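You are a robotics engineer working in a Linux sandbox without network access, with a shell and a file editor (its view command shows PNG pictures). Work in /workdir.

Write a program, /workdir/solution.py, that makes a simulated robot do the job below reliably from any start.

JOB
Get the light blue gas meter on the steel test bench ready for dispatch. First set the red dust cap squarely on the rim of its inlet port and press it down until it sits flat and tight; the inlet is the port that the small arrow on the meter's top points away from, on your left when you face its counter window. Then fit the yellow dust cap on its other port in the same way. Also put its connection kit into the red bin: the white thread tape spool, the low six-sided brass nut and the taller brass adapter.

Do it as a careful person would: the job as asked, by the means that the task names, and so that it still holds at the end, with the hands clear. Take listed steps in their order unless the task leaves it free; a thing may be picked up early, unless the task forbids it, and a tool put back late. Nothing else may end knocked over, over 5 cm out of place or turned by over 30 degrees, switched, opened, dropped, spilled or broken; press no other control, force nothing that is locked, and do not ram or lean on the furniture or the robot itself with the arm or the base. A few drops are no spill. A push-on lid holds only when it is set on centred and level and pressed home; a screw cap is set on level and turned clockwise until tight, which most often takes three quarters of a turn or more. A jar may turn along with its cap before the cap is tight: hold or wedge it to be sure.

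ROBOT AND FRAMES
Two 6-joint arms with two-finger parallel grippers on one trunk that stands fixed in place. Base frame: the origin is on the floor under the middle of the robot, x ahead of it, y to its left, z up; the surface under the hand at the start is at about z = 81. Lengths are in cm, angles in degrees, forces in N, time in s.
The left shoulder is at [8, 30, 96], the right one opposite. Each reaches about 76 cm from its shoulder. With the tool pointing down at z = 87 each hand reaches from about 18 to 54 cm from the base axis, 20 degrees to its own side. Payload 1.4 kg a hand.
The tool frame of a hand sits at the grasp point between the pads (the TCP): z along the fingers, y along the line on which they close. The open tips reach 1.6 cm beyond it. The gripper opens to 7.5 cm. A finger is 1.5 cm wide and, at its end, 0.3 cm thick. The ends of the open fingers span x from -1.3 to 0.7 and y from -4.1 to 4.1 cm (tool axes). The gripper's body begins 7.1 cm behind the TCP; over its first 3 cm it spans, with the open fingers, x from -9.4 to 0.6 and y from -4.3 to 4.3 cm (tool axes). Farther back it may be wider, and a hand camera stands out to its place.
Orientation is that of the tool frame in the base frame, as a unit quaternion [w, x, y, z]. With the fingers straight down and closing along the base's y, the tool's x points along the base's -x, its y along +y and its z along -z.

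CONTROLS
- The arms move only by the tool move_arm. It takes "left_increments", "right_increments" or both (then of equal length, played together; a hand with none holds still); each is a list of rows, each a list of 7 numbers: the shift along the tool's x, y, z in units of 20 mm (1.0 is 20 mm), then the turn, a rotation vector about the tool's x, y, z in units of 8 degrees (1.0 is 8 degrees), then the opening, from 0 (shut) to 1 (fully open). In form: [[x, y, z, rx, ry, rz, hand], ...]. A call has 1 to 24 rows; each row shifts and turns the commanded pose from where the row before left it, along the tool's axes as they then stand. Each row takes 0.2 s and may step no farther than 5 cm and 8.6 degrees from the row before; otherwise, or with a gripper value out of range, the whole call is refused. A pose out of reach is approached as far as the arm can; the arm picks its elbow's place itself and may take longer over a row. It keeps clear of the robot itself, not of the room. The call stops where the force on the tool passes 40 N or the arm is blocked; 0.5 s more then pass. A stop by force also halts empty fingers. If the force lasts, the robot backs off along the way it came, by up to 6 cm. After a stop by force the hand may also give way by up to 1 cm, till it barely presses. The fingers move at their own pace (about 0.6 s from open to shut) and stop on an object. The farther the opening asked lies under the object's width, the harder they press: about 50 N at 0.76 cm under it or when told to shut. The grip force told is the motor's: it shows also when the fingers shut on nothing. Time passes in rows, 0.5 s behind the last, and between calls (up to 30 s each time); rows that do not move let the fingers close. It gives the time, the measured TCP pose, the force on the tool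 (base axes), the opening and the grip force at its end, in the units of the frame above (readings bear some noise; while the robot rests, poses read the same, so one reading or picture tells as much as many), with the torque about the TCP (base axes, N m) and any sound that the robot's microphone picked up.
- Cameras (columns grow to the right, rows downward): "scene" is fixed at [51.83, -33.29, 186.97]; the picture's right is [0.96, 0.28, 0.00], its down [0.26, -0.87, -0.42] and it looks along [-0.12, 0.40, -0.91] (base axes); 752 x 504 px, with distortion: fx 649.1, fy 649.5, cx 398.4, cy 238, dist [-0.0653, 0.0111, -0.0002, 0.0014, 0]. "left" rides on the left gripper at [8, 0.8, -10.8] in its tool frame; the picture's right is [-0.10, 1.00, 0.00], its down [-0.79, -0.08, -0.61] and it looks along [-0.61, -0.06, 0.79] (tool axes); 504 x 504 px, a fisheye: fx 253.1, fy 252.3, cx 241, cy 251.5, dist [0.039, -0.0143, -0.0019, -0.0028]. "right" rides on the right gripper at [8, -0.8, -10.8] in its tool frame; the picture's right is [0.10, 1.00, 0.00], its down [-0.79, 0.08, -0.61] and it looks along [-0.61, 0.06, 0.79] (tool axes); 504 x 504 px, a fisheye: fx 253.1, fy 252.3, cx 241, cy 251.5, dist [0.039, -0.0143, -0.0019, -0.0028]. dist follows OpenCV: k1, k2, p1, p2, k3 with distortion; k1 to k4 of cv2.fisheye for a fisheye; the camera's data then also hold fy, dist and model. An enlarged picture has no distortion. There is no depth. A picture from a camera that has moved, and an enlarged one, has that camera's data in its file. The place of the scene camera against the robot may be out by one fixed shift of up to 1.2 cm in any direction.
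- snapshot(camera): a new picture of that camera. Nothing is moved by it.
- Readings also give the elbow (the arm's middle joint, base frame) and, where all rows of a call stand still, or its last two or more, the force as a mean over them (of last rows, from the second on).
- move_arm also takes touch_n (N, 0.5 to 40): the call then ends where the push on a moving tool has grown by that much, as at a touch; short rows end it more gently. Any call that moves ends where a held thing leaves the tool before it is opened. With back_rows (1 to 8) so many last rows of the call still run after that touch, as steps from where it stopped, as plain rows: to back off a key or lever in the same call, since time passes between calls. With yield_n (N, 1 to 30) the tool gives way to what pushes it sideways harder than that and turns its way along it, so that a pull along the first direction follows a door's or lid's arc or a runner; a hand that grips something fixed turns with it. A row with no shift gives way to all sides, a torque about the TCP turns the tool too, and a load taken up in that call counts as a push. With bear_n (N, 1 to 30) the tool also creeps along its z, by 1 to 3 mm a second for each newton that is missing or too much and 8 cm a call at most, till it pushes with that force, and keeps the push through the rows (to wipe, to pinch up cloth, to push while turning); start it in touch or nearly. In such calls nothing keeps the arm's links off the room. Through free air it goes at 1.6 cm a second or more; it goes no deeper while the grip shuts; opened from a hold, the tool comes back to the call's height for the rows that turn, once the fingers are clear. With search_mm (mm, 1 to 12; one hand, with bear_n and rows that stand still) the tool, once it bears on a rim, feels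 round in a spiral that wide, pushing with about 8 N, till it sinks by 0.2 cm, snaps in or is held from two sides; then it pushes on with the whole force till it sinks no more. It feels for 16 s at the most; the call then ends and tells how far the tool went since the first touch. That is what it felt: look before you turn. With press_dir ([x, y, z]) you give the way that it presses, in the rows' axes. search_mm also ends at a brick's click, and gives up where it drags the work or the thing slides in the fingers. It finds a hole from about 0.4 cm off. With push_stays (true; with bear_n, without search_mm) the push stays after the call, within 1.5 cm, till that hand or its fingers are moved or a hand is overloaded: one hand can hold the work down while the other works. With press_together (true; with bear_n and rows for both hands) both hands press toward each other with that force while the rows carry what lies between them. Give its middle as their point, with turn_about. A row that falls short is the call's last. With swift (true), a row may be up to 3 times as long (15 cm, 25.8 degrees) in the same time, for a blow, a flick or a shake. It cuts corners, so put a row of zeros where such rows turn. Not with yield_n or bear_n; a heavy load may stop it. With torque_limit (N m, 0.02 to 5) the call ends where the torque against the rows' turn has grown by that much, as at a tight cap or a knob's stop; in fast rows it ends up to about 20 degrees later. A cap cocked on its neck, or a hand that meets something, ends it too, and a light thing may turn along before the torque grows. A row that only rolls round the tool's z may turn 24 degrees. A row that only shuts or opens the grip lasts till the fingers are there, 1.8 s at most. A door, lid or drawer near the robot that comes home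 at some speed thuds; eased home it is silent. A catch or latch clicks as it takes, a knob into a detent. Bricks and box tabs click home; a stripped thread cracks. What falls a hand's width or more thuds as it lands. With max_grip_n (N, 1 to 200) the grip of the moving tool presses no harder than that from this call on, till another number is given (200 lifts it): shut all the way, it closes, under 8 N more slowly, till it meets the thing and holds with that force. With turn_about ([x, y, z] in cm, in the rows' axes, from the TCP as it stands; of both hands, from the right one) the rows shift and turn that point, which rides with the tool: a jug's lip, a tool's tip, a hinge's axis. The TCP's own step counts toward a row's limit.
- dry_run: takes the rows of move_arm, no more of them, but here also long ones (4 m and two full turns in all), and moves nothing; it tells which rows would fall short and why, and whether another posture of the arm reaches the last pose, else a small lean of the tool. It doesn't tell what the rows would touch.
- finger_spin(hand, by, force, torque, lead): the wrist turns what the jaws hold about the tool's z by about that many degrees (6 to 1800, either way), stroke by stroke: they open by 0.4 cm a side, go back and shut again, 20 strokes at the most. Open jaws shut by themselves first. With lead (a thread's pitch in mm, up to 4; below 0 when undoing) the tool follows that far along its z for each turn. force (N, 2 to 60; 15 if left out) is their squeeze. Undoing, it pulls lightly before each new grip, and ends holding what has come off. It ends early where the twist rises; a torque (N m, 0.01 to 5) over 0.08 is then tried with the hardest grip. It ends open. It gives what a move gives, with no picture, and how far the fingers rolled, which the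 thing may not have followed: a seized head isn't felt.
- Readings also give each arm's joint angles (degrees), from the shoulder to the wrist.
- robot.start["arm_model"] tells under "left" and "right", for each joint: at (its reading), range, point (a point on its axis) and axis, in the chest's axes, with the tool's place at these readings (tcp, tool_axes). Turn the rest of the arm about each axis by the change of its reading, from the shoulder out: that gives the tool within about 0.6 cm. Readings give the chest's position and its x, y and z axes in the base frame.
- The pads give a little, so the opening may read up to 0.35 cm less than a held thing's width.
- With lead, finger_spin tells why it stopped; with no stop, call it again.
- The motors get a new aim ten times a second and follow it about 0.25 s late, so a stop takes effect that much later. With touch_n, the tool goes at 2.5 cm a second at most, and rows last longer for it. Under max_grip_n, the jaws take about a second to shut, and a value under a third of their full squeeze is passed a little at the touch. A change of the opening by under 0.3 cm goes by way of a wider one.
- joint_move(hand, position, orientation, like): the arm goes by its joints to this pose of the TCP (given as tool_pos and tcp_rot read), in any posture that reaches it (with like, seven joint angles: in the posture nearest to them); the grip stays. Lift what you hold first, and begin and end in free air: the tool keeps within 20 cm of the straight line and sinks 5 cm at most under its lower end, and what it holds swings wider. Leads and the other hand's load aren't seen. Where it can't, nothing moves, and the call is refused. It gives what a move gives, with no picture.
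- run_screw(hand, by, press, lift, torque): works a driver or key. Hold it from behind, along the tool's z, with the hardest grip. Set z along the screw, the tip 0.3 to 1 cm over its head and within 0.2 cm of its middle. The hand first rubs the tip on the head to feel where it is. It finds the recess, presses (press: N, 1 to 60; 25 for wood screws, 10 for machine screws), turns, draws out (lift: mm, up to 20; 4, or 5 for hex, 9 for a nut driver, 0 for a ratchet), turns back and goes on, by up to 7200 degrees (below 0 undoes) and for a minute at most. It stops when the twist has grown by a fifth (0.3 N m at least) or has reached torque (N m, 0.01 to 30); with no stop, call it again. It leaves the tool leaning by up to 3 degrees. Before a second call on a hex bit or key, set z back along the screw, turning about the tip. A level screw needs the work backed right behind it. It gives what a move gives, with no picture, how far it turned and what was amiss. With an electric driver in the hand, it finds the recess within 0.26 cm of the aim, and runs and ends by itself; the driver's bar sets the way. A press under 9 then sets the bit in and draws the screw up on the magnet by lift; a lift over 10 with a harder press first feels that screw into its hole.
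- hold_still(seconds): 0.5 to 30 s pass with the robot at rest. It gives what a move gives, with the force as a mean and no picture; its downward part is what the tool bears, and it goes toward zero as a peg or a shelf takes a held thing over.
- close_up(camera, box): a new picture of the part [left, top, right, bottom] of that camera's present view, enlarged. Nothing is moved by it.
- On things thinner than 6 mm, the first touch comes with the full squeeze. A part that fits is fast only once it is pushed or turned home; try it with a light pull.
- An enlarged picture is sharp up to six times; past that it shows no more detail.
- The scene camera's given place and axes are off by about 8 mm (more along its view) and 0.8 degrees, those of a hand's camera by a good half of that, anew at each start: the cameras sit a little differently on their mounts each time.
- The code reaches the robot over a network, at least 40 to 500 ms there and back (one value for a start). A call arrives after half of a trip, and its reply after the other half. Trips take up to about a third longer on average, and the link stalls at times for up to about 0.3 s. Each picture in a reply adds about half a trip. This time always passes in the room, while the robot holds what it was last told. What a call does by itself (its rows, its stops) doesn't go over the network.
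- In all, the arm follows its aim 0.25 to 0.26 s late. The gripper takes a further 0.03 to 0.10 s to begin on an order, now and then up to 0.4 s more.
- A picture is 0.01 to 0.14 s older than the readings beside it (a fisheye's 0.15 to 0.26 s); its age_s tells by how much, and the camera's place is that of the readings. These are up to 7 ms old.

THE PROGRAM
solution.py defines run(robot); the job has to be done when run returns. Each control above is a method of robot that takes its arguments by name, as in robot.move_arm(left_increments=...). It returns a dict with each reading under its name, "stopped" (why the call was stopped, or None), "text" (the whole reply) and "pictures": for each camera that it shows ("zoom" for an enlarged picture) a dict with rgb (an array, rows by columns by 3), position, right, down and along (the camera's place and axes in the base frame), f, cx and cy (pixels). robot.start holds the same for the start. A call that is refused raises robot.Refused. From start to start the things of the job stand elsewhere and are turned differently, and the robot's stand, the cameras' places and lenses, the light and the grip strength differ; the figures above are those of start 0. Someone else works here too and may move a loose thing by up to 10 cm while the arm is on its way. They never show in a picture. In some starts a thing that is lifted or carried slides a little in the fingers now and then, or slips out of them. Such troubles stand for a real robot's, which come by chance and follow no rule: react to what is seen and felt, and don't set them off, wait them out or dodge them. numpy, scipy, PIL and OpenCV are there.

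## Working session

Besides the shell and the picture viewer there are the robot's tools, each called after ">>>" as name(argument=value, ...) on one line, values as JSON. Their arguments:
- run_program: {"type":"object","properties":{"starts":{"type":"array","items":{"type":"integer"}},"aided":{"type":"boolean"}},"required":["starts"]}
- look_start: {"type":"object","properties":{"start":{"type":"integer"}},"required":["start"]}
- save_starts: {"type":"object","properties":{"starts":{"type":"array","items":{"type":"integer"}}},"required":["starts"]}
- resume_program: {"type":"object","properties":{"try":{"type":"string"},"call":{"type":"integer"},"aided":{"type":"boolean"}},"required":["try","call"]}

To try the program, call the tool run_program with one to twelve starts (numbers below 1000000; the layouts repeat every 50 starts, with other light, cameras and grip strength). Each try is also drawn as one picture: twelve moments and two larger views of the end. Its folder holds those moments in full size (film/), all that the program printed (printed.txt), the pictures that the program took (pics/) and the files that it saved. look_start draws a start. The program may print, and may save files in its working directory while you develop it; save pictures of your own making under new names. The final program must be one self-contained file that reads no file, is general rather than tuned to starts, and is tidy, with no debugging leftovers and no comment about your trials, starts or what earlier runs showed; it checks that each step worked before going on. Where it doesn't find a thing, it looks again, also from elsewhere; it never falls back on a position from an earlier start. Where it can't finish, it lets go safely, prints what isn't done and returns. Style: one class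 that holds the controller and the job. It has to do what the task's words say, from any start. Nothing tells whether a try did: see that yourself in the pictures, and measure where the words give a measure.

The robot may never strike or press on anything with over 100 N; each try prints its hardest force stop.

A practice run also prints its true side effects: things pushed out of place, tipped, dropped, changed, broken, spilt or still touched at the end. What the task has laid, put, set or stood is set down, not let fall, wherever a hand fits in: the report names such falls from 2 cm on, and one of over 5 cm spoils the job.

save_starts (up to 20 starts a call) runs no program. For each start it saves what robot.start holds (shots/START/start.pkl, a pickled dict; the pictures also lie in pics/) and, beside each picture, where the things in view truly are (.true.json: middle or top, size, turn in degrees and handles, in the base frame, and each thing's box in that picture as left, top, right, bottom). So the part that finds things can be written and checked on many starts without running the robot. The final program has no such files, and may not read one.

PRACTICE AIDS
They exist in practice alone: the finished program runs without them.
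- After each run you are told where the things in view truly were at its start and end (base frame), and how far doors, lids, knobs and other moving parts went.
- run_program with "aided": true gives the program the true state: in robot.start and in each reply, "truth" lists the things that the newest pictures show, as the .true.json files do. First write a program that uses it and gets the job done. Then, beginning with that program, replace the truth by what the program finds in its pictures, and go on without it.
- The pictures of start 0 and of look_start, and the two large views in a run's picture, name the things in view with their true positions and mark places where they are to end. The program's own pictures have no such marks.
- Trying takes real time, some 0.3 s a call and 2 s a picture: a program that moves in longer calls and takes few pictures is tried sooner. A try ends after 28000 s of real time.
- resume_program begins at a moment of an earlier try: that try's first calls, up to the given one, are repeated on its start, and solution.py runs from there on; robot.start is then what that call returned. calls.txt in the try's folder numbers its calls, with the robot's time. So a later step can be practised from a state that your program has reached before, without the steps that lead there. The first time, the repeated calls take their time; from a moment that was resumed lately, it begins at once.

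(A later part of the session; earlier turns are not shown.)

View /tmp/m0.png

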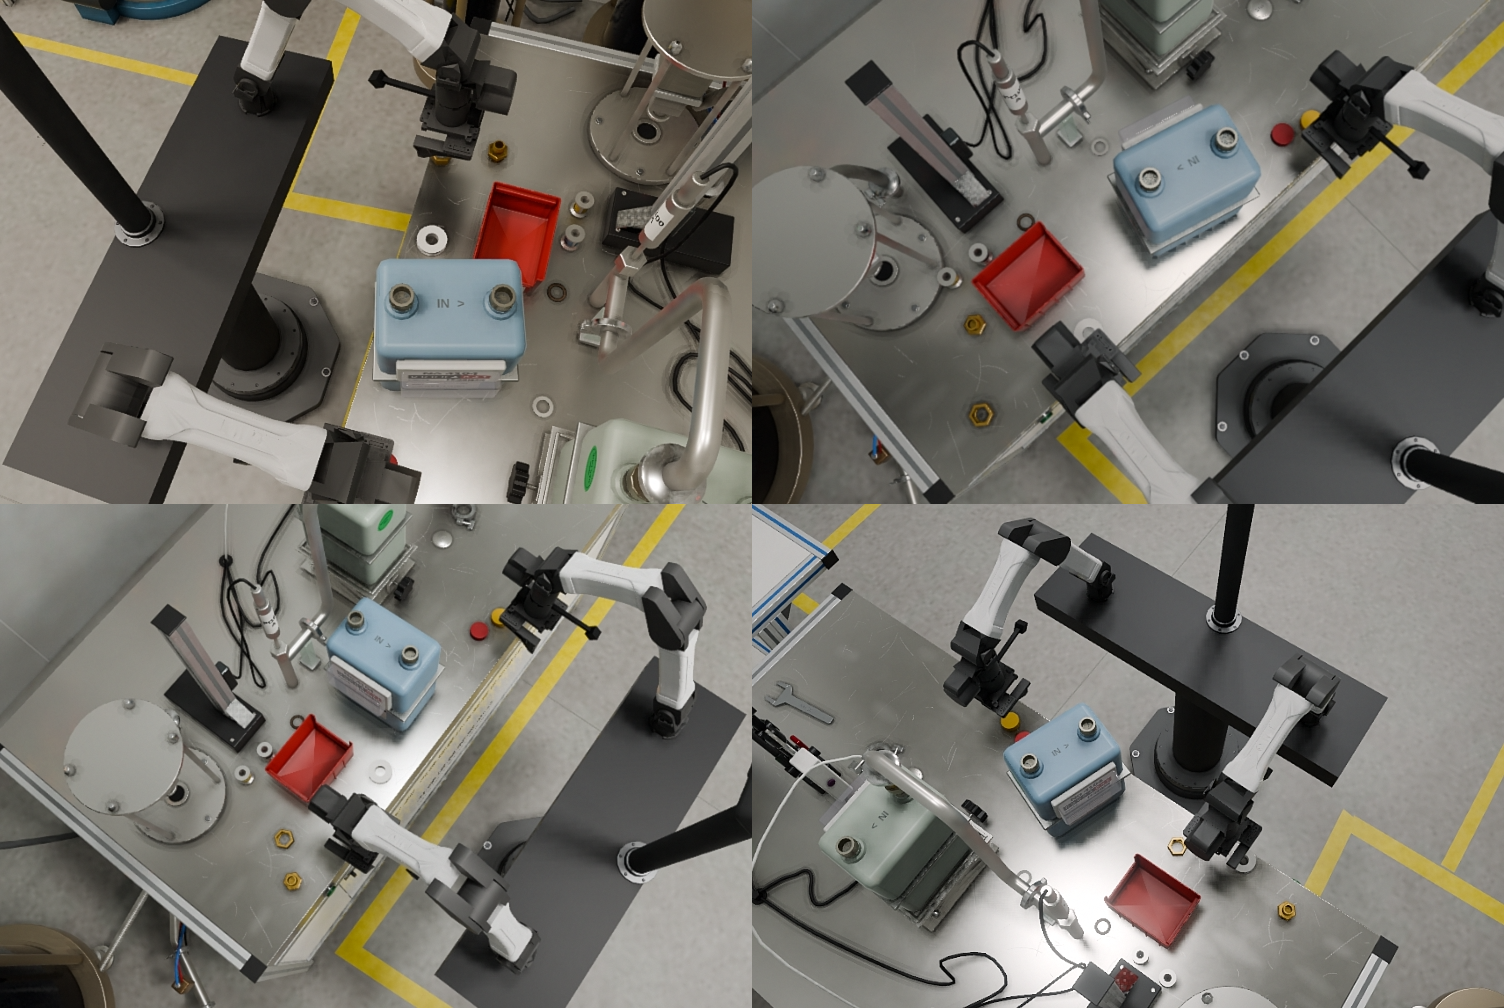

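View /tmp/m4.png

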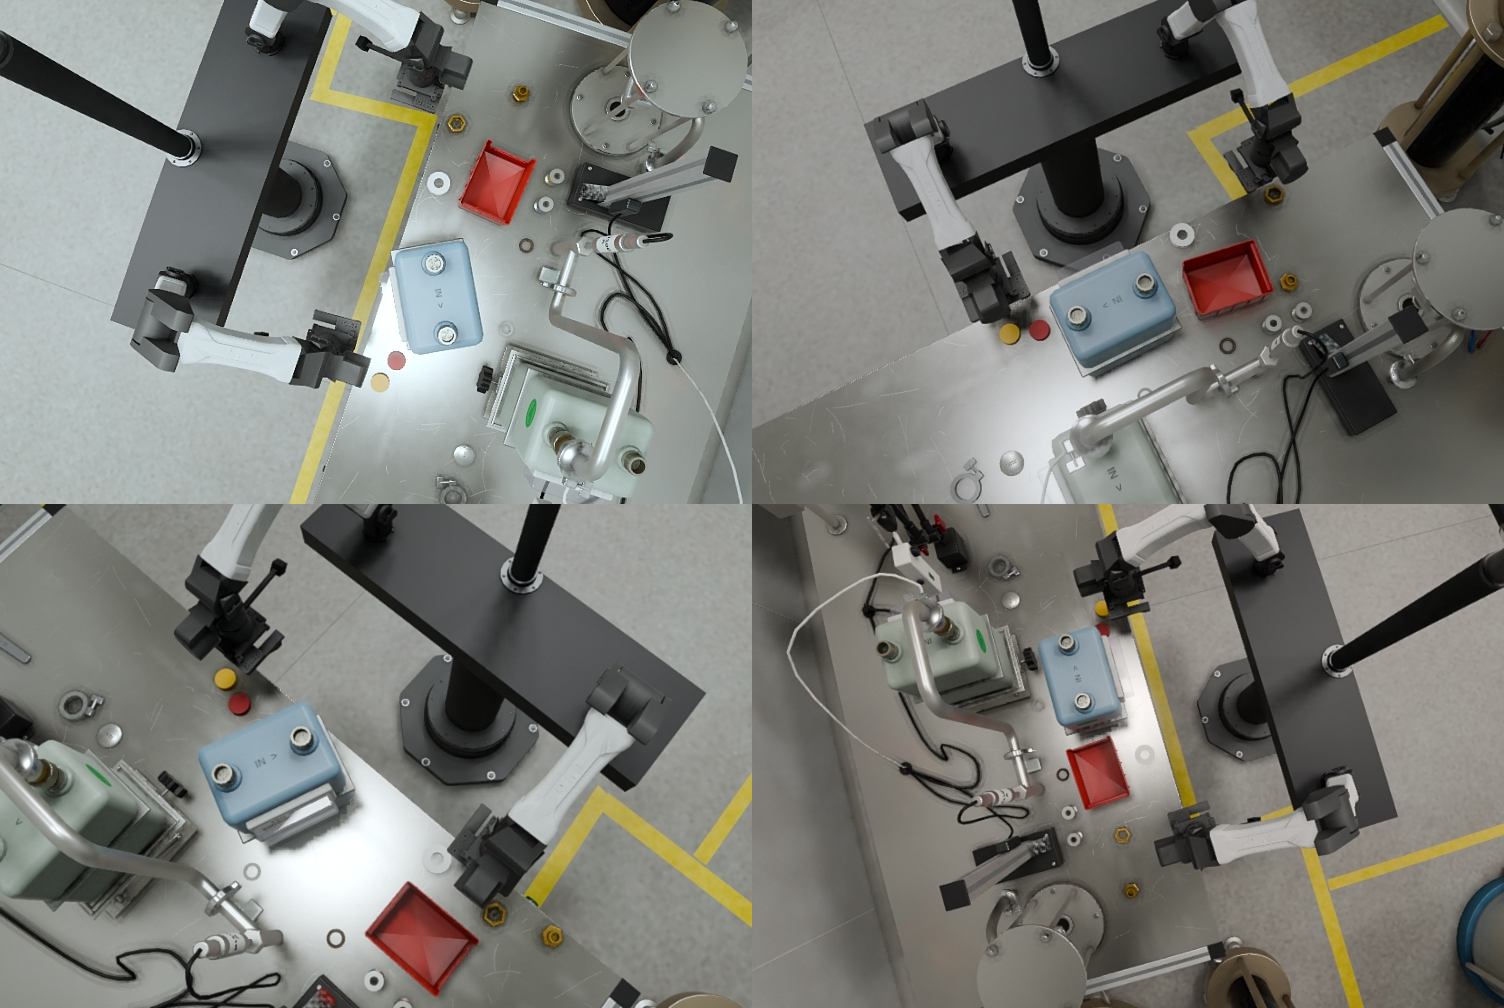

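View /tmp/m8.png

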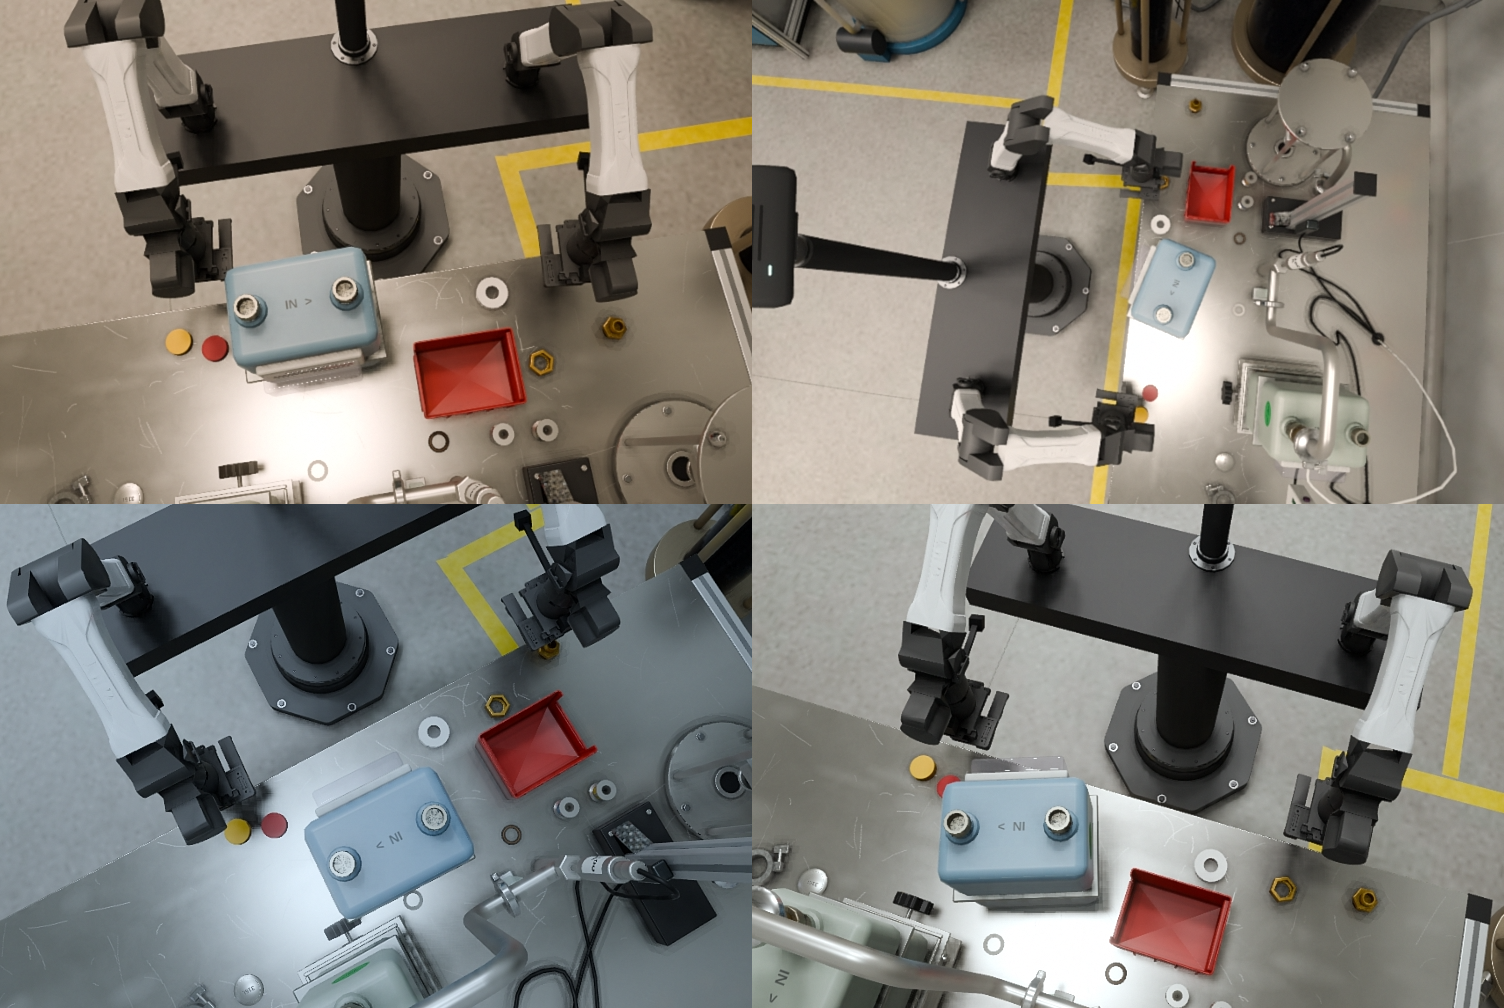

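View /tmp/m12.png

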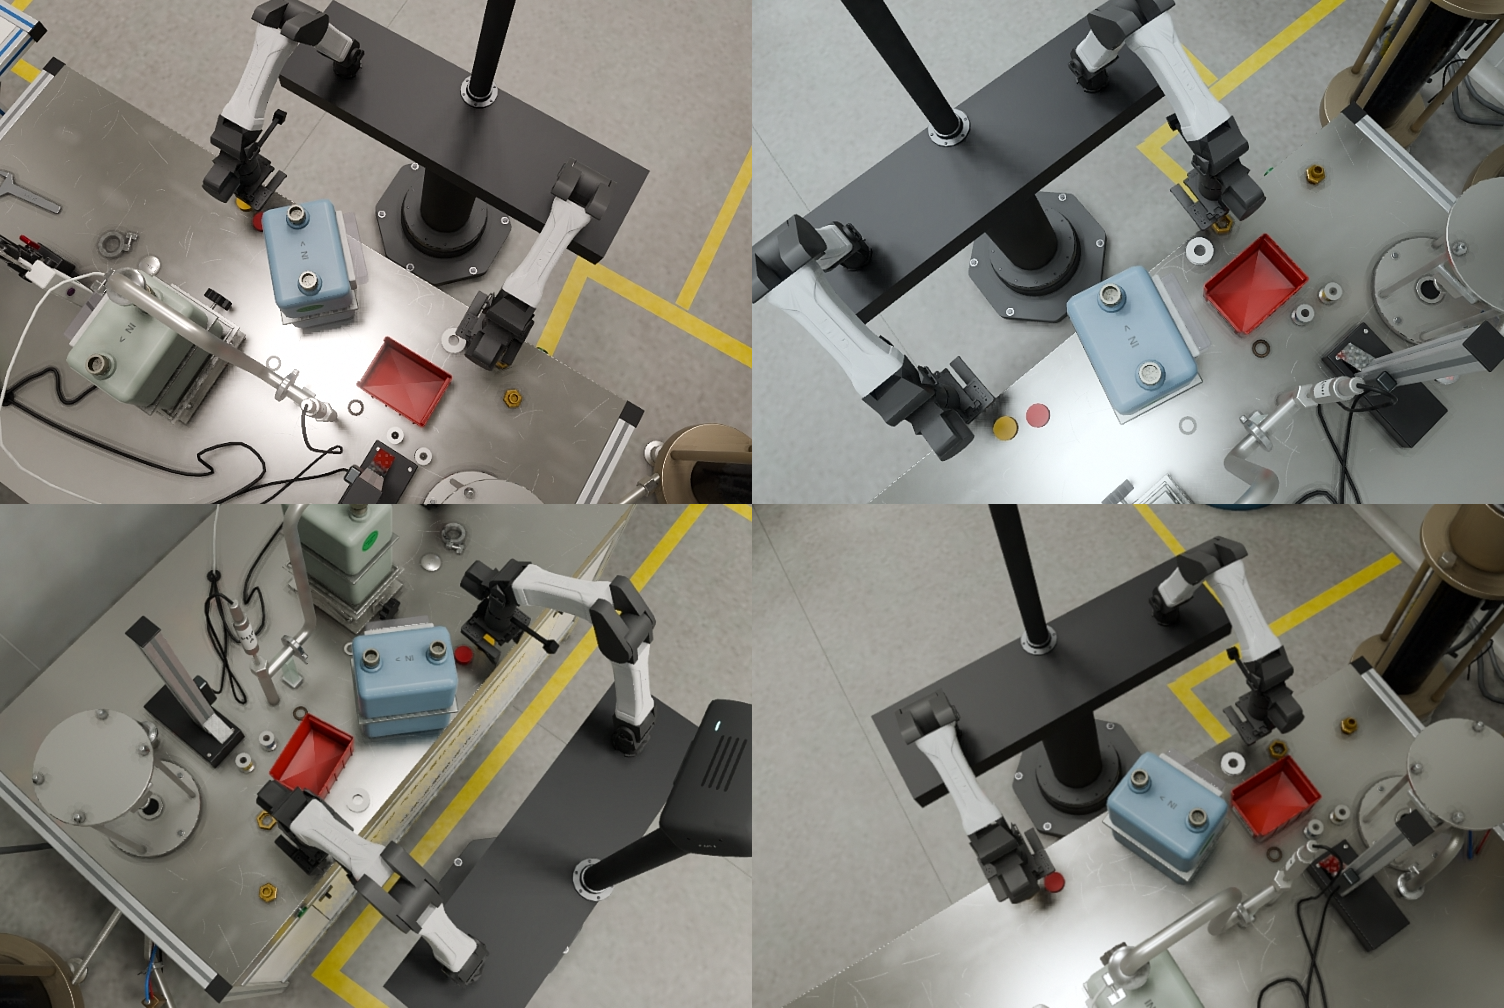

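View /tmp/m16.png

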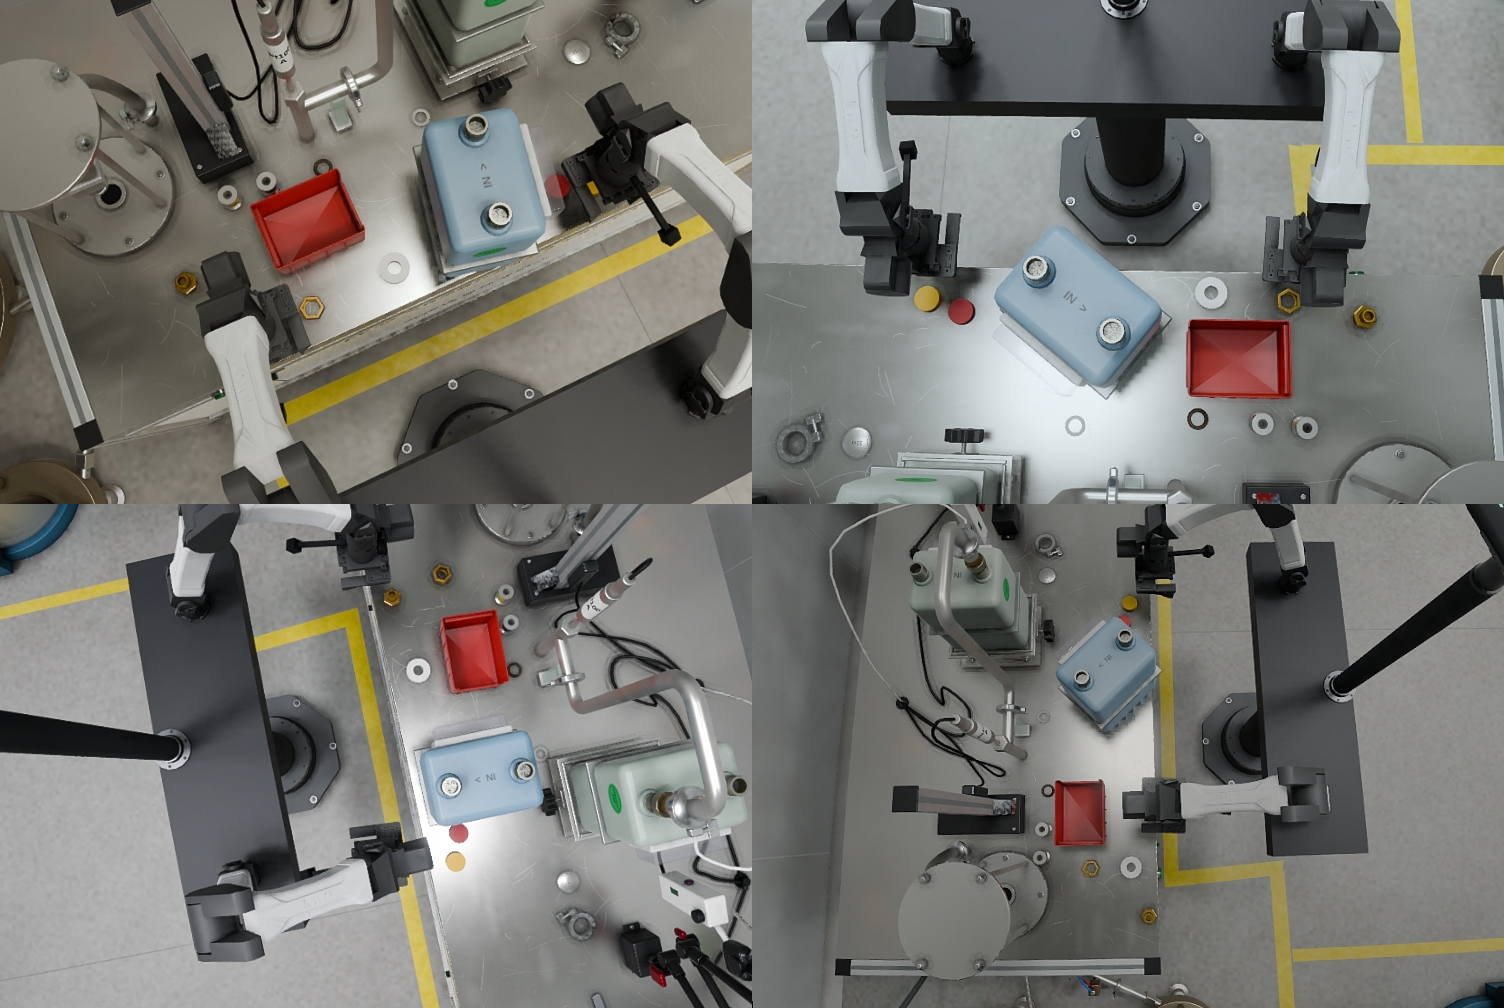

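```bash
cd /workdir; python3 -c "
from PIL import Image
im=Image.new('RGB',(504*3,504*2))
for j,i in enumerate([1,4,8]):
    im.paste(Image.open(f'shots/{i}/pics/000_left.png'),(j*504,0))
    im.paste(Image.open(f'shots/{i}/pics/000_right.png'),(j*504,504))
im.save('/tmp/h.png')
"
```

```text
(no output)
```

View /tmp/h.png

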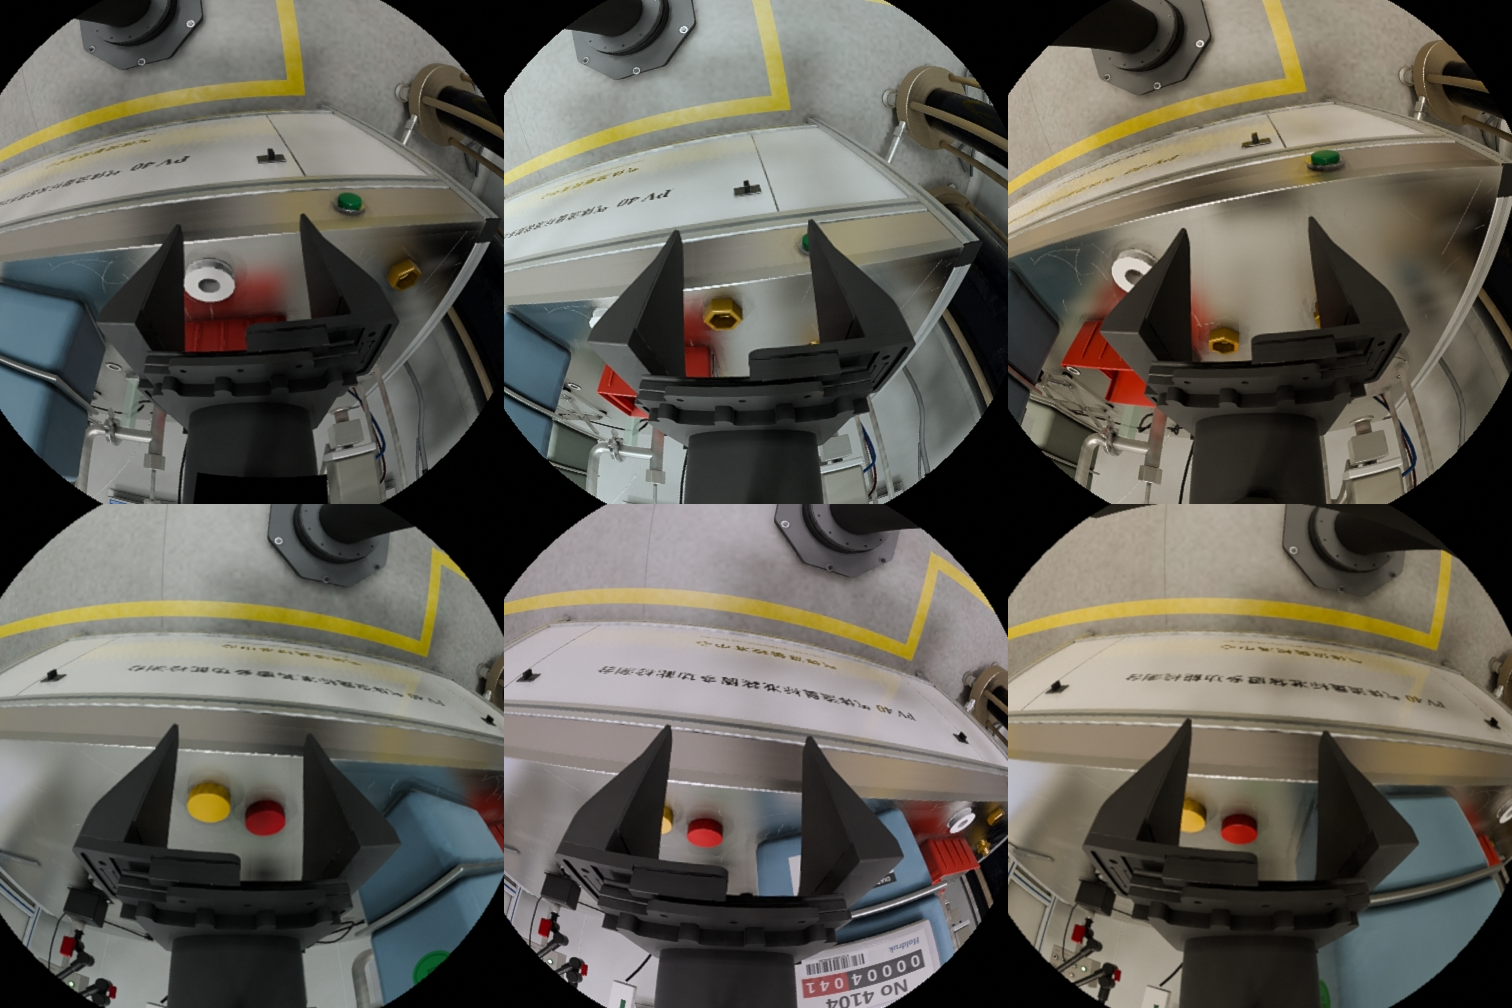

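```bash
mkdir -p /workdir/dev; cd /workdir/dev; cat > kin.py <<'EOF'
import numpy as np, pickle, json
from scipy.spatial.transform import Rotation as Rot
def fk_poe(m, q, chest=np.array([0,0,96.])):
    R=np.eye(3); t=np.zeros(3)
    for i in range(7):
        a=np.array(m['axis'][i]); p=np.array(m['point'][i])
        if np.linalg.norm(a)<.5: continue
        Ri=Rot.from_rotvec(a/np.linalg.norm(a)*np.radians(q[i]-m['at'][i])).as_matrix()
        t=t+R@(p-Ri@p); R=R@Ri
    return R@np.array(m['tcp'])+t+chest, R@np.array(m['tool_axes']).T
if __name__=='__main__':
    for i in (0,1,8):
        s=pickle.load(open(f'../shots/{i}/start.pkl','rb'))
        for h in ('left','right'):
            m=s['arm_model'][h]
            P=np.array(m['point']); A=np.array(m['axis']); T=np.array(m['tool_axes']); tcp=np.array(m['tcp'])
            print(i,h,'L1',np.linalg.norm(P[3]-P[1]).round(3),'L2',np.linalg.norm(P[4]-P[3]).round(3),'tool frame pts',[ (T@(P[k]-tcp)).round(2) for k in (4,5,6)], (T@A[6]).round(3))
            p,R=fk_poe(m,[0,0,0,90,90,90,0]); print(p.round(2),R.round(3).tolist())
            p,R=fk_poe(m,[0,0,0,0,0,90,0]); print(p.round(2),R.round(3).tolist())
            p,R=fk_poe(m,[10,0,0,90,0,90,0]); print('j1',p.round(2))
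            p,R=fk_poe(m,[0,0,0,90,0,100,0]); print('j5',p.round(2))
            p,R=fk_poe(m,[0,0,0,90,0,90,10]); print('j6',p.round(2))
EOF
python3 kin.py
```

```text
0 left L1 26.404 L2 25.227 tool frame pts [array([ -4.4 ,   0.05, -24.03]), array([ -8.34,   0.02, -16.63]), array([-4.40e+00,  1.00e-02, -1.31e+01])] [ 0.  0. -1.]
[ 28.1   30.   104.37] [[-1.0, -0.0, 0.0], [-0.0, 1.0, -0.0], [-0.0, 0.0, -1.0]]
[  6.4   30.   170.94] [[1.0, 0.0, -0.0], [-0.0, 1.0, -0.0], [0.0, -0.0, 1.0]]
j1 [ 55.76  21.22 124.  ]
j5 [ 56.28  32.88 124.  ]
j6 [ 56.53  29.23 124.07]
0 right L1 26.404 L2 25.224 tool frame pts [array([ -4.4 ,  -0.05, -24.03]), array([ -8.35,  -0.02, -16.63]), array([ -4.4,   0. , -13.1])] [-0. -0.  1.]
[ 28.1  -30.   104.37] [[-1.0, -0.0, 0.0], [-0.0, 1.0, 0.0], [0.0, 0.0, -1.0]]
[  6.4  -30.   170.94] [[1.0, 0.0, -0.0], [-0.0, 1.0, 0.0], [-0.0, -0.0, 1.0]]
j1 [ 55.77 -21.23 124.  ]
j5 [ 56.28 -32.89 124.  ]
j6 [ 56.53 -29.24 124.07]
1 left L1 26.404 L2 25.223 tool frame pts [array([ -4.39,   0.04, -24.02]), array([ -8.34,   0.02, -16.63]), array([ -4.4 ,   0.  , -13.09])] [-0.  0. -1.]
[ 28.11  30.   104.37] [[-1.0, -0.0, 0.0], [-0.0, 1.0, 0.0], [-0.0, 0.0, -1.0]]
[  6.4   30.   170.93] [[1.0, -0.0, -0.0], [0.0, 1.0, 0.0], [0.0, -0.0, 1.0]]
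j1 [ 55.75  21.23 124.  ]
j5 [ 56.27  32.89 124.  ]
j6 [ 56.52  29.24 124.07]
1 right L1 26.399 L2 25.227 tool frame pts [array([ -4.4 ,   0.05, -24.03]), array([ -8.35,  -0.02, -16.63]), array([ -4.4,   0. , -13.1])] [ 0. -0.  1.]
[ 28.1  -30.   104.37] [[-1.0, 0.0, -0.0], [0.0, 1.0, 0.0], [0.0, 0.0, -1.0]]
[  6.4  -30.   170.93] [[1.0, 0.0, 0.0], [-0.0, 1.0, 0.0], [-0.0, -0.0, 1.0]]
j1 [ 55.77 -21.23 124.  ]
j5 [ 56.28 -32.89 124.  ]
j6 [ 56.53 -29.24 124.06]
8 left L1 26.395 L2 25.225 tool frame pts [array([ -4.39,   0.05, -24.03]), array([ -8.35,   0.02, -16.63]), array([-4.39e+00,  1.00e-02, -1.31e+01])] [ 0. -0. -1.]
[ 28.1   30.   104.37] [[-1.0, 0.0, 0.0], [0.0, 1.0, 0.0], [-0.0, -0.0, -1.0]]
[  6.38  30.   170.92] [[1.0, -0.0, -0.0], [0.0, 1.0, 0.0], [0.0, 0.0, 1.0]]
j1 [ 55.76  21.22 124.01]
j5 [ 56.27  32.89 124.01]
j6 [ 56.53  29.23 124.08]
8 right L1 26.404 L2 25.223 tool frame pts [array([ -4.41,  -0.04, -24.03]), array([ -8.35,  -0.02, -16.62]), array([ -4.4,  -0. , -13.1])] [-0.  0.  1.]
[ 28.1  -29.99 104.38] [[-1.0, 0.0, 0.0], [0.0, 1.0, 0.0], [-0.0, 0.0, -1.0]]
[  6.4  -29.99 170.93] [[1.0, 0.0, -0.0], [-0.0, 1.0, 0.0], [0.0, -0.0, 1.0]]
j1 [ 55.76 -21.22 124.  ]
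j5 [ 56.28 -32.88 124.  ]
j6 [ 56.53 -29.23 124.07]
```

```bash
cd /workdir/dev; cat > base.py <<'EOF'
import numpy as np, cv2, pickle, time
from scipy.spatial.transform import Rotation as Rot

SIDE = {'left': 1.0, 'right': -1.0}
def rot(axis, deg): return Rot.from_euler(axis, deg, degrees=True).as_matrix()
def tool_rot(tilt, heading, roll=0.0):
    return rot('z', heading) @ rot('y', 180 - tilt) @ rot('z', roll)
def quat_rot(q): return Rot.from_quat([q[1], q[2], q[3], q[0]]).as_matrix()
def rotvec(R): return np.degrees(Rot.from_matrix(R).as_rotvec())
def from_rotvec(v): return Rot.from_rotvec(np.radians(v)).as_matrix()
def ik(hand, p, R):
    s = SIDE[hand]
    W = p + R @ np.array([-4.4, 0, -16.63])
    az = np.degrees(np.arctan2(W[1] - 30 * s, W[0] - 6))
    phi, a, b = Rot.from_matrix(rot('z', -az) @ R).as_euler('YXZ', degrees=True)
    if phi < -60: phi += 360
    r = np.hypot(W[1] - 30 * s, W[0] - 6) - 2 - 7.4 * np.sin(np.radians(phi))
    h = W[2] - 96 - 7.4 * np.cos(np.radians(phi))
    d = np.hypot(r, h); L1, L2 = 26.4, 25.22
    if d > L1 + L2 or d < 3: return None
    bend = np.degrees(np.arccos((d * d - L1 * L1 - L2 * L2) / (2 * L1 * L2)))
    j2 = np.degrees(np.arctan2(r, h) - np.arccos((d * d + L1 * L1 - L2 * L2) / (2 * L1 * d)))
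    j3 = bend + 13.76
    return np.array([-s * az, j2, j3, phi - j2 - j3, 90 - s * a, -s * b])
LO = np.array([-148, -88, 14, -88, 2, -118.]); HI = np.array([173, 118, 175, 88, 178, 118.])
def margin(hand, p, R):
    q = ik(hand, np.array(p, float), R)
    return -99 if q is None else float(min((q - LO).min(), (HI - q).min()))

class Base:
    def __init__(s, robot):
        s.robot = robot; s.last = robot.start; s.log = []
        s.cmd = {h: s.pose(h) for h in SIDE}
        s.grip = {h: 1.0 for h in SIDE}
    def pose(s, h): return np.array(s.last[h + '_tool_pos'], float), quat_rot(s.last[h + '_tcp_rot'])
    def rows(s, h, p, R, grip=None, step=3.0, turn=7.0, start=None):
        p0, R0 = start or s.cmd[h]
        rv = rotvec(R0.T @ R)
        n = max(1, int(np.ceil(max(np.linalg.norm(p - p0) / step, np.linalg.norm(rv) / turn))))
        out = []
        for i in range(n):
            Ri = R0 @ from_rotvec(rv * i / n)
            out.append([*(Ri.T @ (p - p0) / n / 2), *(rv / n / 8), s.grip[h] if grip is None else grip])
        return [[float(x) for x in r] for r in out]
    def move(s, h, p, R, grip=None, step=3.0, turn=7.0, still=0, tag='', **kw):
        p = np.array(p, float)
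        rows = s.rows(h, p, R, grip, step, turn)
        if grip is not None: s.grip[h] = grip
        rows += [[0, 0, 0, 0, 0, 0, s.grip[h]]] * still
        for k in range(0, len(rows), 24):
            s.last = s.robot.move_arm(**{h + '_increments': rows[k:k + 24]}, **kw)
            if s.last['stopped']: break
        s.cmd[h] = (p, R)
        s.report(h, tag)
        return s.last
    def report(s, h, tag):
        p, R = s.cmd[h]; pm, Rm = s.pose(h); L = s.last
        print(f"{L['time']:.1f} {tag} {h} cmd {p.round(2)} err {(pm-p).round(2)} rot {rotvec(Rm@R.T).round(1)} F {L[h+'_contact_force']} op {L[h+'_opening']} q {L[h+'_joint angles']} stop {L['stopped']} pics {list(L.get('pictures',{}))}")
    def keep(s, tag, r):
        s.log.append((tag, r)); return r
    def dump(s, name='log.pkl'):
        pickle.dump(s.log, open(name, 'wb'))
EOF
cat > e1.py <<'EOF'
def run(robot):
    b = Base(robot)
    try:
        t=time.time()
        r=b.keep('z', robot.close_up(camera='scene', box=[360, 240, 540, 420])); print(r['text'], r['pictures']['zoom']['rgb'].shape, {k:v for k,v in r['pictures']['zoom'].items() if k!='rgb'}, time.time()-t)
        r=b.keep('zr', robot.close_up(camera='right', box=[150, 190, 320, 360])); print(r['text'], r['pictures']['zoom']['rgb'].shape, {k:v for k,v in r['pictures']['zoom'].items() if k!='rgb'})
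        for i in range(2):
            t=time.time(); b.move('right', *b.cmd['right'], tag='zero'); print(time.time()-t)
        print(b.last['text'], list(b.last.keys()))
        b.move('right', [40,-36,98], tool_rot(0,0), tag='up')
        b.move('right', [42,-38,92], tool_rot(45,0), tag='tilt')
        b.move('right', [46,-32,87], tool_rot(50,0), tag='over')
        b.keep('r1', robot.snapshot(camera='right'))
        b.keep('s1', robot.snapshot(camera='scene'))
        for d in (0.1,0.1,0.1,0.1,0.2,-0.1,-0.1,-0.1,-0.2,-0.3):
            b.move('right', b.cmd['right'][0]+[0,d,0], tool_rot(50,0), tag='dy')
        for d in (0.2,0.2,0.2,0.2,-0.2,-0.2,-0.2,-0.2):
            b.move('right', b.cmd['right'][0]+[d,0,0], tool_rot(50,0), tag='dx')
        b.move('right', [42,-34,100], tool_rot(50,0), tag='up')
        b.move('right', [42,-30,116], tool_rot(60,10), tag='up')
        b.move('right', [44,-11,114], tool_rot(60,30), tag='port')
        b.keep('r2', robot.snapshot(camera='right'))
        b.keep('r2z', robot.close_up(camera='right', box=[130, 130, 370, 370]))
        b.move('left', [38,30,100], tool_rot(20,0), tag='up')
        b.move('left', [42,28,116], tool_rot(60,-30), tag='up')
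        b.move('left', [42,12,116], tool_rot(65,-75), tag='up')
        b.keep('l2', robot.snapshot(camera='left'))
        b.keep('l2z', robot.close_up(camera='left', box=[100, 150, 400, 450]))
        b.keep('s2', robot.snapshot(camera='scene'))
    finally:
        b.dump()
EOF
cat base.py e1.py > ../solution.py; python3 -c "
from base import *
s=pickle.load(open('../shots/0/start.pkl','rb'))
for h in SIDE: print(ik(h,np.array(s[h+'_tool_pos']),quat_rot(s[h+'_tcp_rot'])).round(1), s[h+'_joint angles'])
for h,p,t,hd in [('right',[40,-36,98],0,0),('right',[42,-38,92],45,0),('right',[46,-32,87],50,0),('right',[42,-30,116],60,10),('right',[44,-11,114],60,30),('left',[38,30,100],20,0),('left',[42,28,116],60,-30),('left',[42,12,116],65,-75)]:
    print(ik(h,np.array(p,float),tool_rot(t,hd)))
"
```

```text
[ 0.2 26.7 92.7 61.5 90.3 -0.2] [0.3, 26.6, 0.0, 92.8, 61.5, 90.4, -0.2]
[ 0.3 26.8 93.2 59.8 90.3 -0.2] [0.3, 26.8, 0.0, 93.3, 59.8, 90.4, -0.2]
[-8.88065915 26.45191892 71.86142592 81.68665516 90.         -8.88065915]
[-16.30326291  -3.73610741 131.18987215   8.72165743  78.55074419
 -11.6849546 ]
[ -3.80283312   7.19378209 137.03686868 -14.1684515   87.08774537
  -2.44652177]
[ -5.04879332 -15.81497625  94.91630788  41.77191391  77.00557957
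  -7.65643173]
[25.18310966 -4.69402133 91.09669674 33.68518178 85.8296816  -2.41270834]
[-0.          1.63450681 98.26853323 60.09695996 90.         -0.        ]
[ -9.16002799 -11.01427089  89.84235879  47.84320692  56.84642118
 -22.15662164]
[  9.13307268   6.80683901  72.6838263   59.26513714  34.19853265
 -43.32916218]
```

>>> run_program(starts=[0], aided=true)

```text
start 0: the program ran to its end; ended at 36 s after 38 calls; force stops 0; side effects: none; picture: runs/002_start0/film.png
truly, at the start (base frame, cm): gas meter middle [52.0, -7.0, 95.0], turned 16.0 degrees; thread tape middle [45.1, 13.1, 81.7], turned 47.0 degrees; flat-cell bin middle [59.0, 16.0, 85.0], turned 0.0 degrees; union nut middle [42.2, 30.9, 81.9], turned -73.0 degrees; brass adapter middle [52.3, 34.0, 83.0], turned -51.0 degrees; dust cap middle [46.0, -32.0, 81.8], turned -90.0 degrees; dust cap middle [48.0, -26.0, 81.8], turned -90.0 degrees; clamp button middle [39.6, 42.5, 76.7], slid to -0.0 (shut 0.0, open 0.4); jack knob middle [69.5, -23.0, 85.2], turned to 1079.3 degrees (shut 0.0, open 1080.0); flow nozzle middle [69.5, 27.0, 83.1], turned -90.0 degrees; left flap latch middle [41.4, 36.8, 58.4], slid to 0.0 (shut 0.0, open 2.0); flow nozzle middle [69.0, 20.0, 83.1], turned -70.0 degrees; worn gasket middle [68.5, 10.0, 81.1], turned -90.0 degrees; gasket middle [70.0, -10.0, 81.1], turned -90.0 degrees; jack plate middle [82.0, -23.0, 89.7], slid to 2.4 (shut 0.0, open 2.4); clamp ram middle [79.0, 46.5, 94.5], slid to 0.0 (shut -0.1, open 3.4)
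truly, at the end (base frame, cm): gas meter middle [52.0, -7.0, 95.0], turned 16.0 degrees; thread tape middle [45.1, 13.1, 81.7], turned 47.0 degrees; flat-cell bin middle [59.0, 16.0, 85.0], turned 0.0 degrees; union nut middle [42.2, 30.9, 81.9], turned -73.0 degrees; brass adapter middle [52.3, 34.0, 83.0], turned -51.0 degrees; pipe sealing head middle [75.5, -23.0, 119.6], slid to 0.33 (shut 0.0, open 0.9); dust cap middle [48.0, -26.0, 81.8], turned -90.0 degrees; dust cap middle [46.0, -32.0, 81.8], turned -90.0 degrees; jack knob middle [69.5, -23.0, 85.2], turned to 1079.3 degrees (shut 0.0, open 1080.0); gas meter middle [82.0, -24.5, 104.0], turned 0.0 degrees; gasket middle [70.0, -10.0, 81.1], turned -90.0 degrees; flow nozzle middle [69.0, 20.0, 83.1], turned -70.0 degrees; worn gasket middle [68.5, 10.0, 81.1], turned -90.0 degrees
truly, parts that move: clamp button slides from 0 (shut) to 4 (open) mm: -0 at the start, -0 to -0 on the way, -0 at the end; jack knob turns from 0 (shut) to 1080 (open) degrees: 1079.3 at the start, 1079.3 to 1079.3 on the way, 1079.3 at the end; left flap latch slides from 0 (shut) to 20 (open) mm: 0 at the start, 0 to 0 on the way, 0 at the end; jack plate slides from 0 (shut) to 24 (open) mm: 24 at the start, 24 to 24 on the way, 24 at the end; clamp ram slides from -1 (shut) to 34 (open) mm: 0 at the start, 0 to 0 on the way, 0 at the end; pipe sealing head slides from 0 (shut) to 9 (open) mm: 3.3 at the start, 3.3 to 3.3 on the way, 3.3 at the end; jack link turns from -10 (shut) to 1 (open) degrees: -0 at the start, -0 to -0 on the way, -0 at the end; pick-up head turns from 0 (shut) to 50 (open) degrees: 0 at the start, 0 to 0 on the way, 0 at the end
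ot [ 0.  -0.2 -0.1] F [-1.4, 0.3, 1.4] op 7.5 q [-4.1, 6.9, 0.0, 136.7, -13.7, 87.0, -2.5] stop None pics []
17.5 dx right cmd [ 46.2 -32.2  87. ] err [-0.11  0.03  0.19] rot [ 0.  -0.1 -0.1] F [-2.6, 1.3, 1.0] op 7.5 q [-4.0, 7.0, 0.0, 136.7, -13.7, 87.0, -2.5] stop None pics []
18.4 dx right cmd [ 46.4 -32.2  87. ] err [-0.24  0.05 -0.01] rot [ 0.   0.2 -0.1] F [-3.7, 1.2, 1.3] op 7.5 q [-4.1, 7.5, 0.0, 136.4, -13.7, 87.0, -2.5] stop None pics []
19.2 dx right cmd [ 46.6 -32.2  87. ] err [-0.23  0.04 -0.06] rot [ 0.   0.2 -0.1] F [-4.6, 0.4, -0.2] op 7.5 q [-4.0, 8.1, 0.0, 136.0, -13.7, 87.0, -2.5] stop None pics []
20.1 dx right cmd [ 46.8 -32.2  87. ] err [-0.34  0.05 -0.09] rot [ 0.   0.3 -0.1] F [-3.2, 0.7, 1.0] op 7.5 q [-4.0, 8.4, 0.0, 135.7, -13.7, 87.0, -2.5] stop None pics []
21.0 dx right cmd [ 46.6 -32.2  87. ] err [-0.14  0.03 -0.08] rot [ 0.   0.3 -0.1] F [-2.0, 0.2, 0.4] op 7.5 q [-4.0, 8.4, 0.0, 135.7, -13.7, 87.0, -2.5] stop None pics []
21.8 dx right cmd [ 46.4 -32.2  87. ] err [ 0.06  0.02 -0.07] rot [ 0.   0.3 -0.1] F [1.8, 0.2, -0.5] op 7.5 q [-4.0, 8.3, 0.0, 135.7, -13.7, 87.0, -2.5] stop None pics []
22.7 dx right cmd [ 46.2 -32.2  87. ] err [ 0.15  0.02 -0.19] rot [ 0.   0.5 -0.1] F [3.6, 0.6, -0.6] op 7.5 q [-4.0, 8.3, 0.0, 135.9, -13.7, 87.0, -2.5] stop None pics []
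23.6 dx right cmd [ 46.  -32.2  87. ] err [ 0.12  0.02 -0.21] rot [ 0.   0.5 -0.1] F [6.2, 0.3, -2.3] op 7.5 q [-4.1, 7.9, 0.0, 136.4, -13.7, 87.0, -2.6] stop None pics []
25.3 up right cmd [ 42. -34. 100.] err [ 0.    0.19 -0.69] rot [ 0.1  0.7 -0.2] F [-0.2, 1.4, -3.4] op 7.5 q [-8.3, -13.3, 0.0, 124.7, 19.5, 83.8, -5.3] stop None pics []
27.1 up right cmd [ 42. -30. 116.] err [ 0.02 -0.39 -0.09] rot [-0.   0.  -0.6] F [-4.2, 0.1, -7.0] op 7.5 q [-5.7, -15.9, 0.0, 95.2, 41.5, 77.0, -7.6] stop None pics []
29.2 port right cmd [ 44. -11. 114.] err [-0.22 -0.2  -0.31] rot [-0.2  0.5 -0. ] F [-5.0, -1.9, -5.5] op 7.5 q [25.0, -5.1, 0.0, 91.8, 33.9, 85.7, -2.4] stop None pics []
31.2 up left cmd [ 38.  30. 100.] err [ 0.25 -0.05 -0.17] rot [ 0.2 -0.2 -0.2] F [1.7, -0.5, -0.3] op 7.48 q [0.2, 2.0, 0.0, 98.4, 59.5, 90.1, 0.0] stop None pics []
33.6 up left cmd [ 42.  28. 116.] err [-0.2   0.1  -0.28] rot [-0.1  1.1  0.2] F [0.1, -2.7, 0.6] op 7.48 q [-9.4, -10.7, 0.0, 89.5, 49.1, 56.8, -22.3] stop None pics []
35.6 up left cmd [ 42.  12. 116.] err [-0.02  0.26 -0.18] rot [0.2 0.  0.7] F [-2.3, 1.0, -1.9] op 7.48 q [8.9, 6.2, 0.0, 73.7, 58.6, 34.6, -43.0] stop None pics []
```

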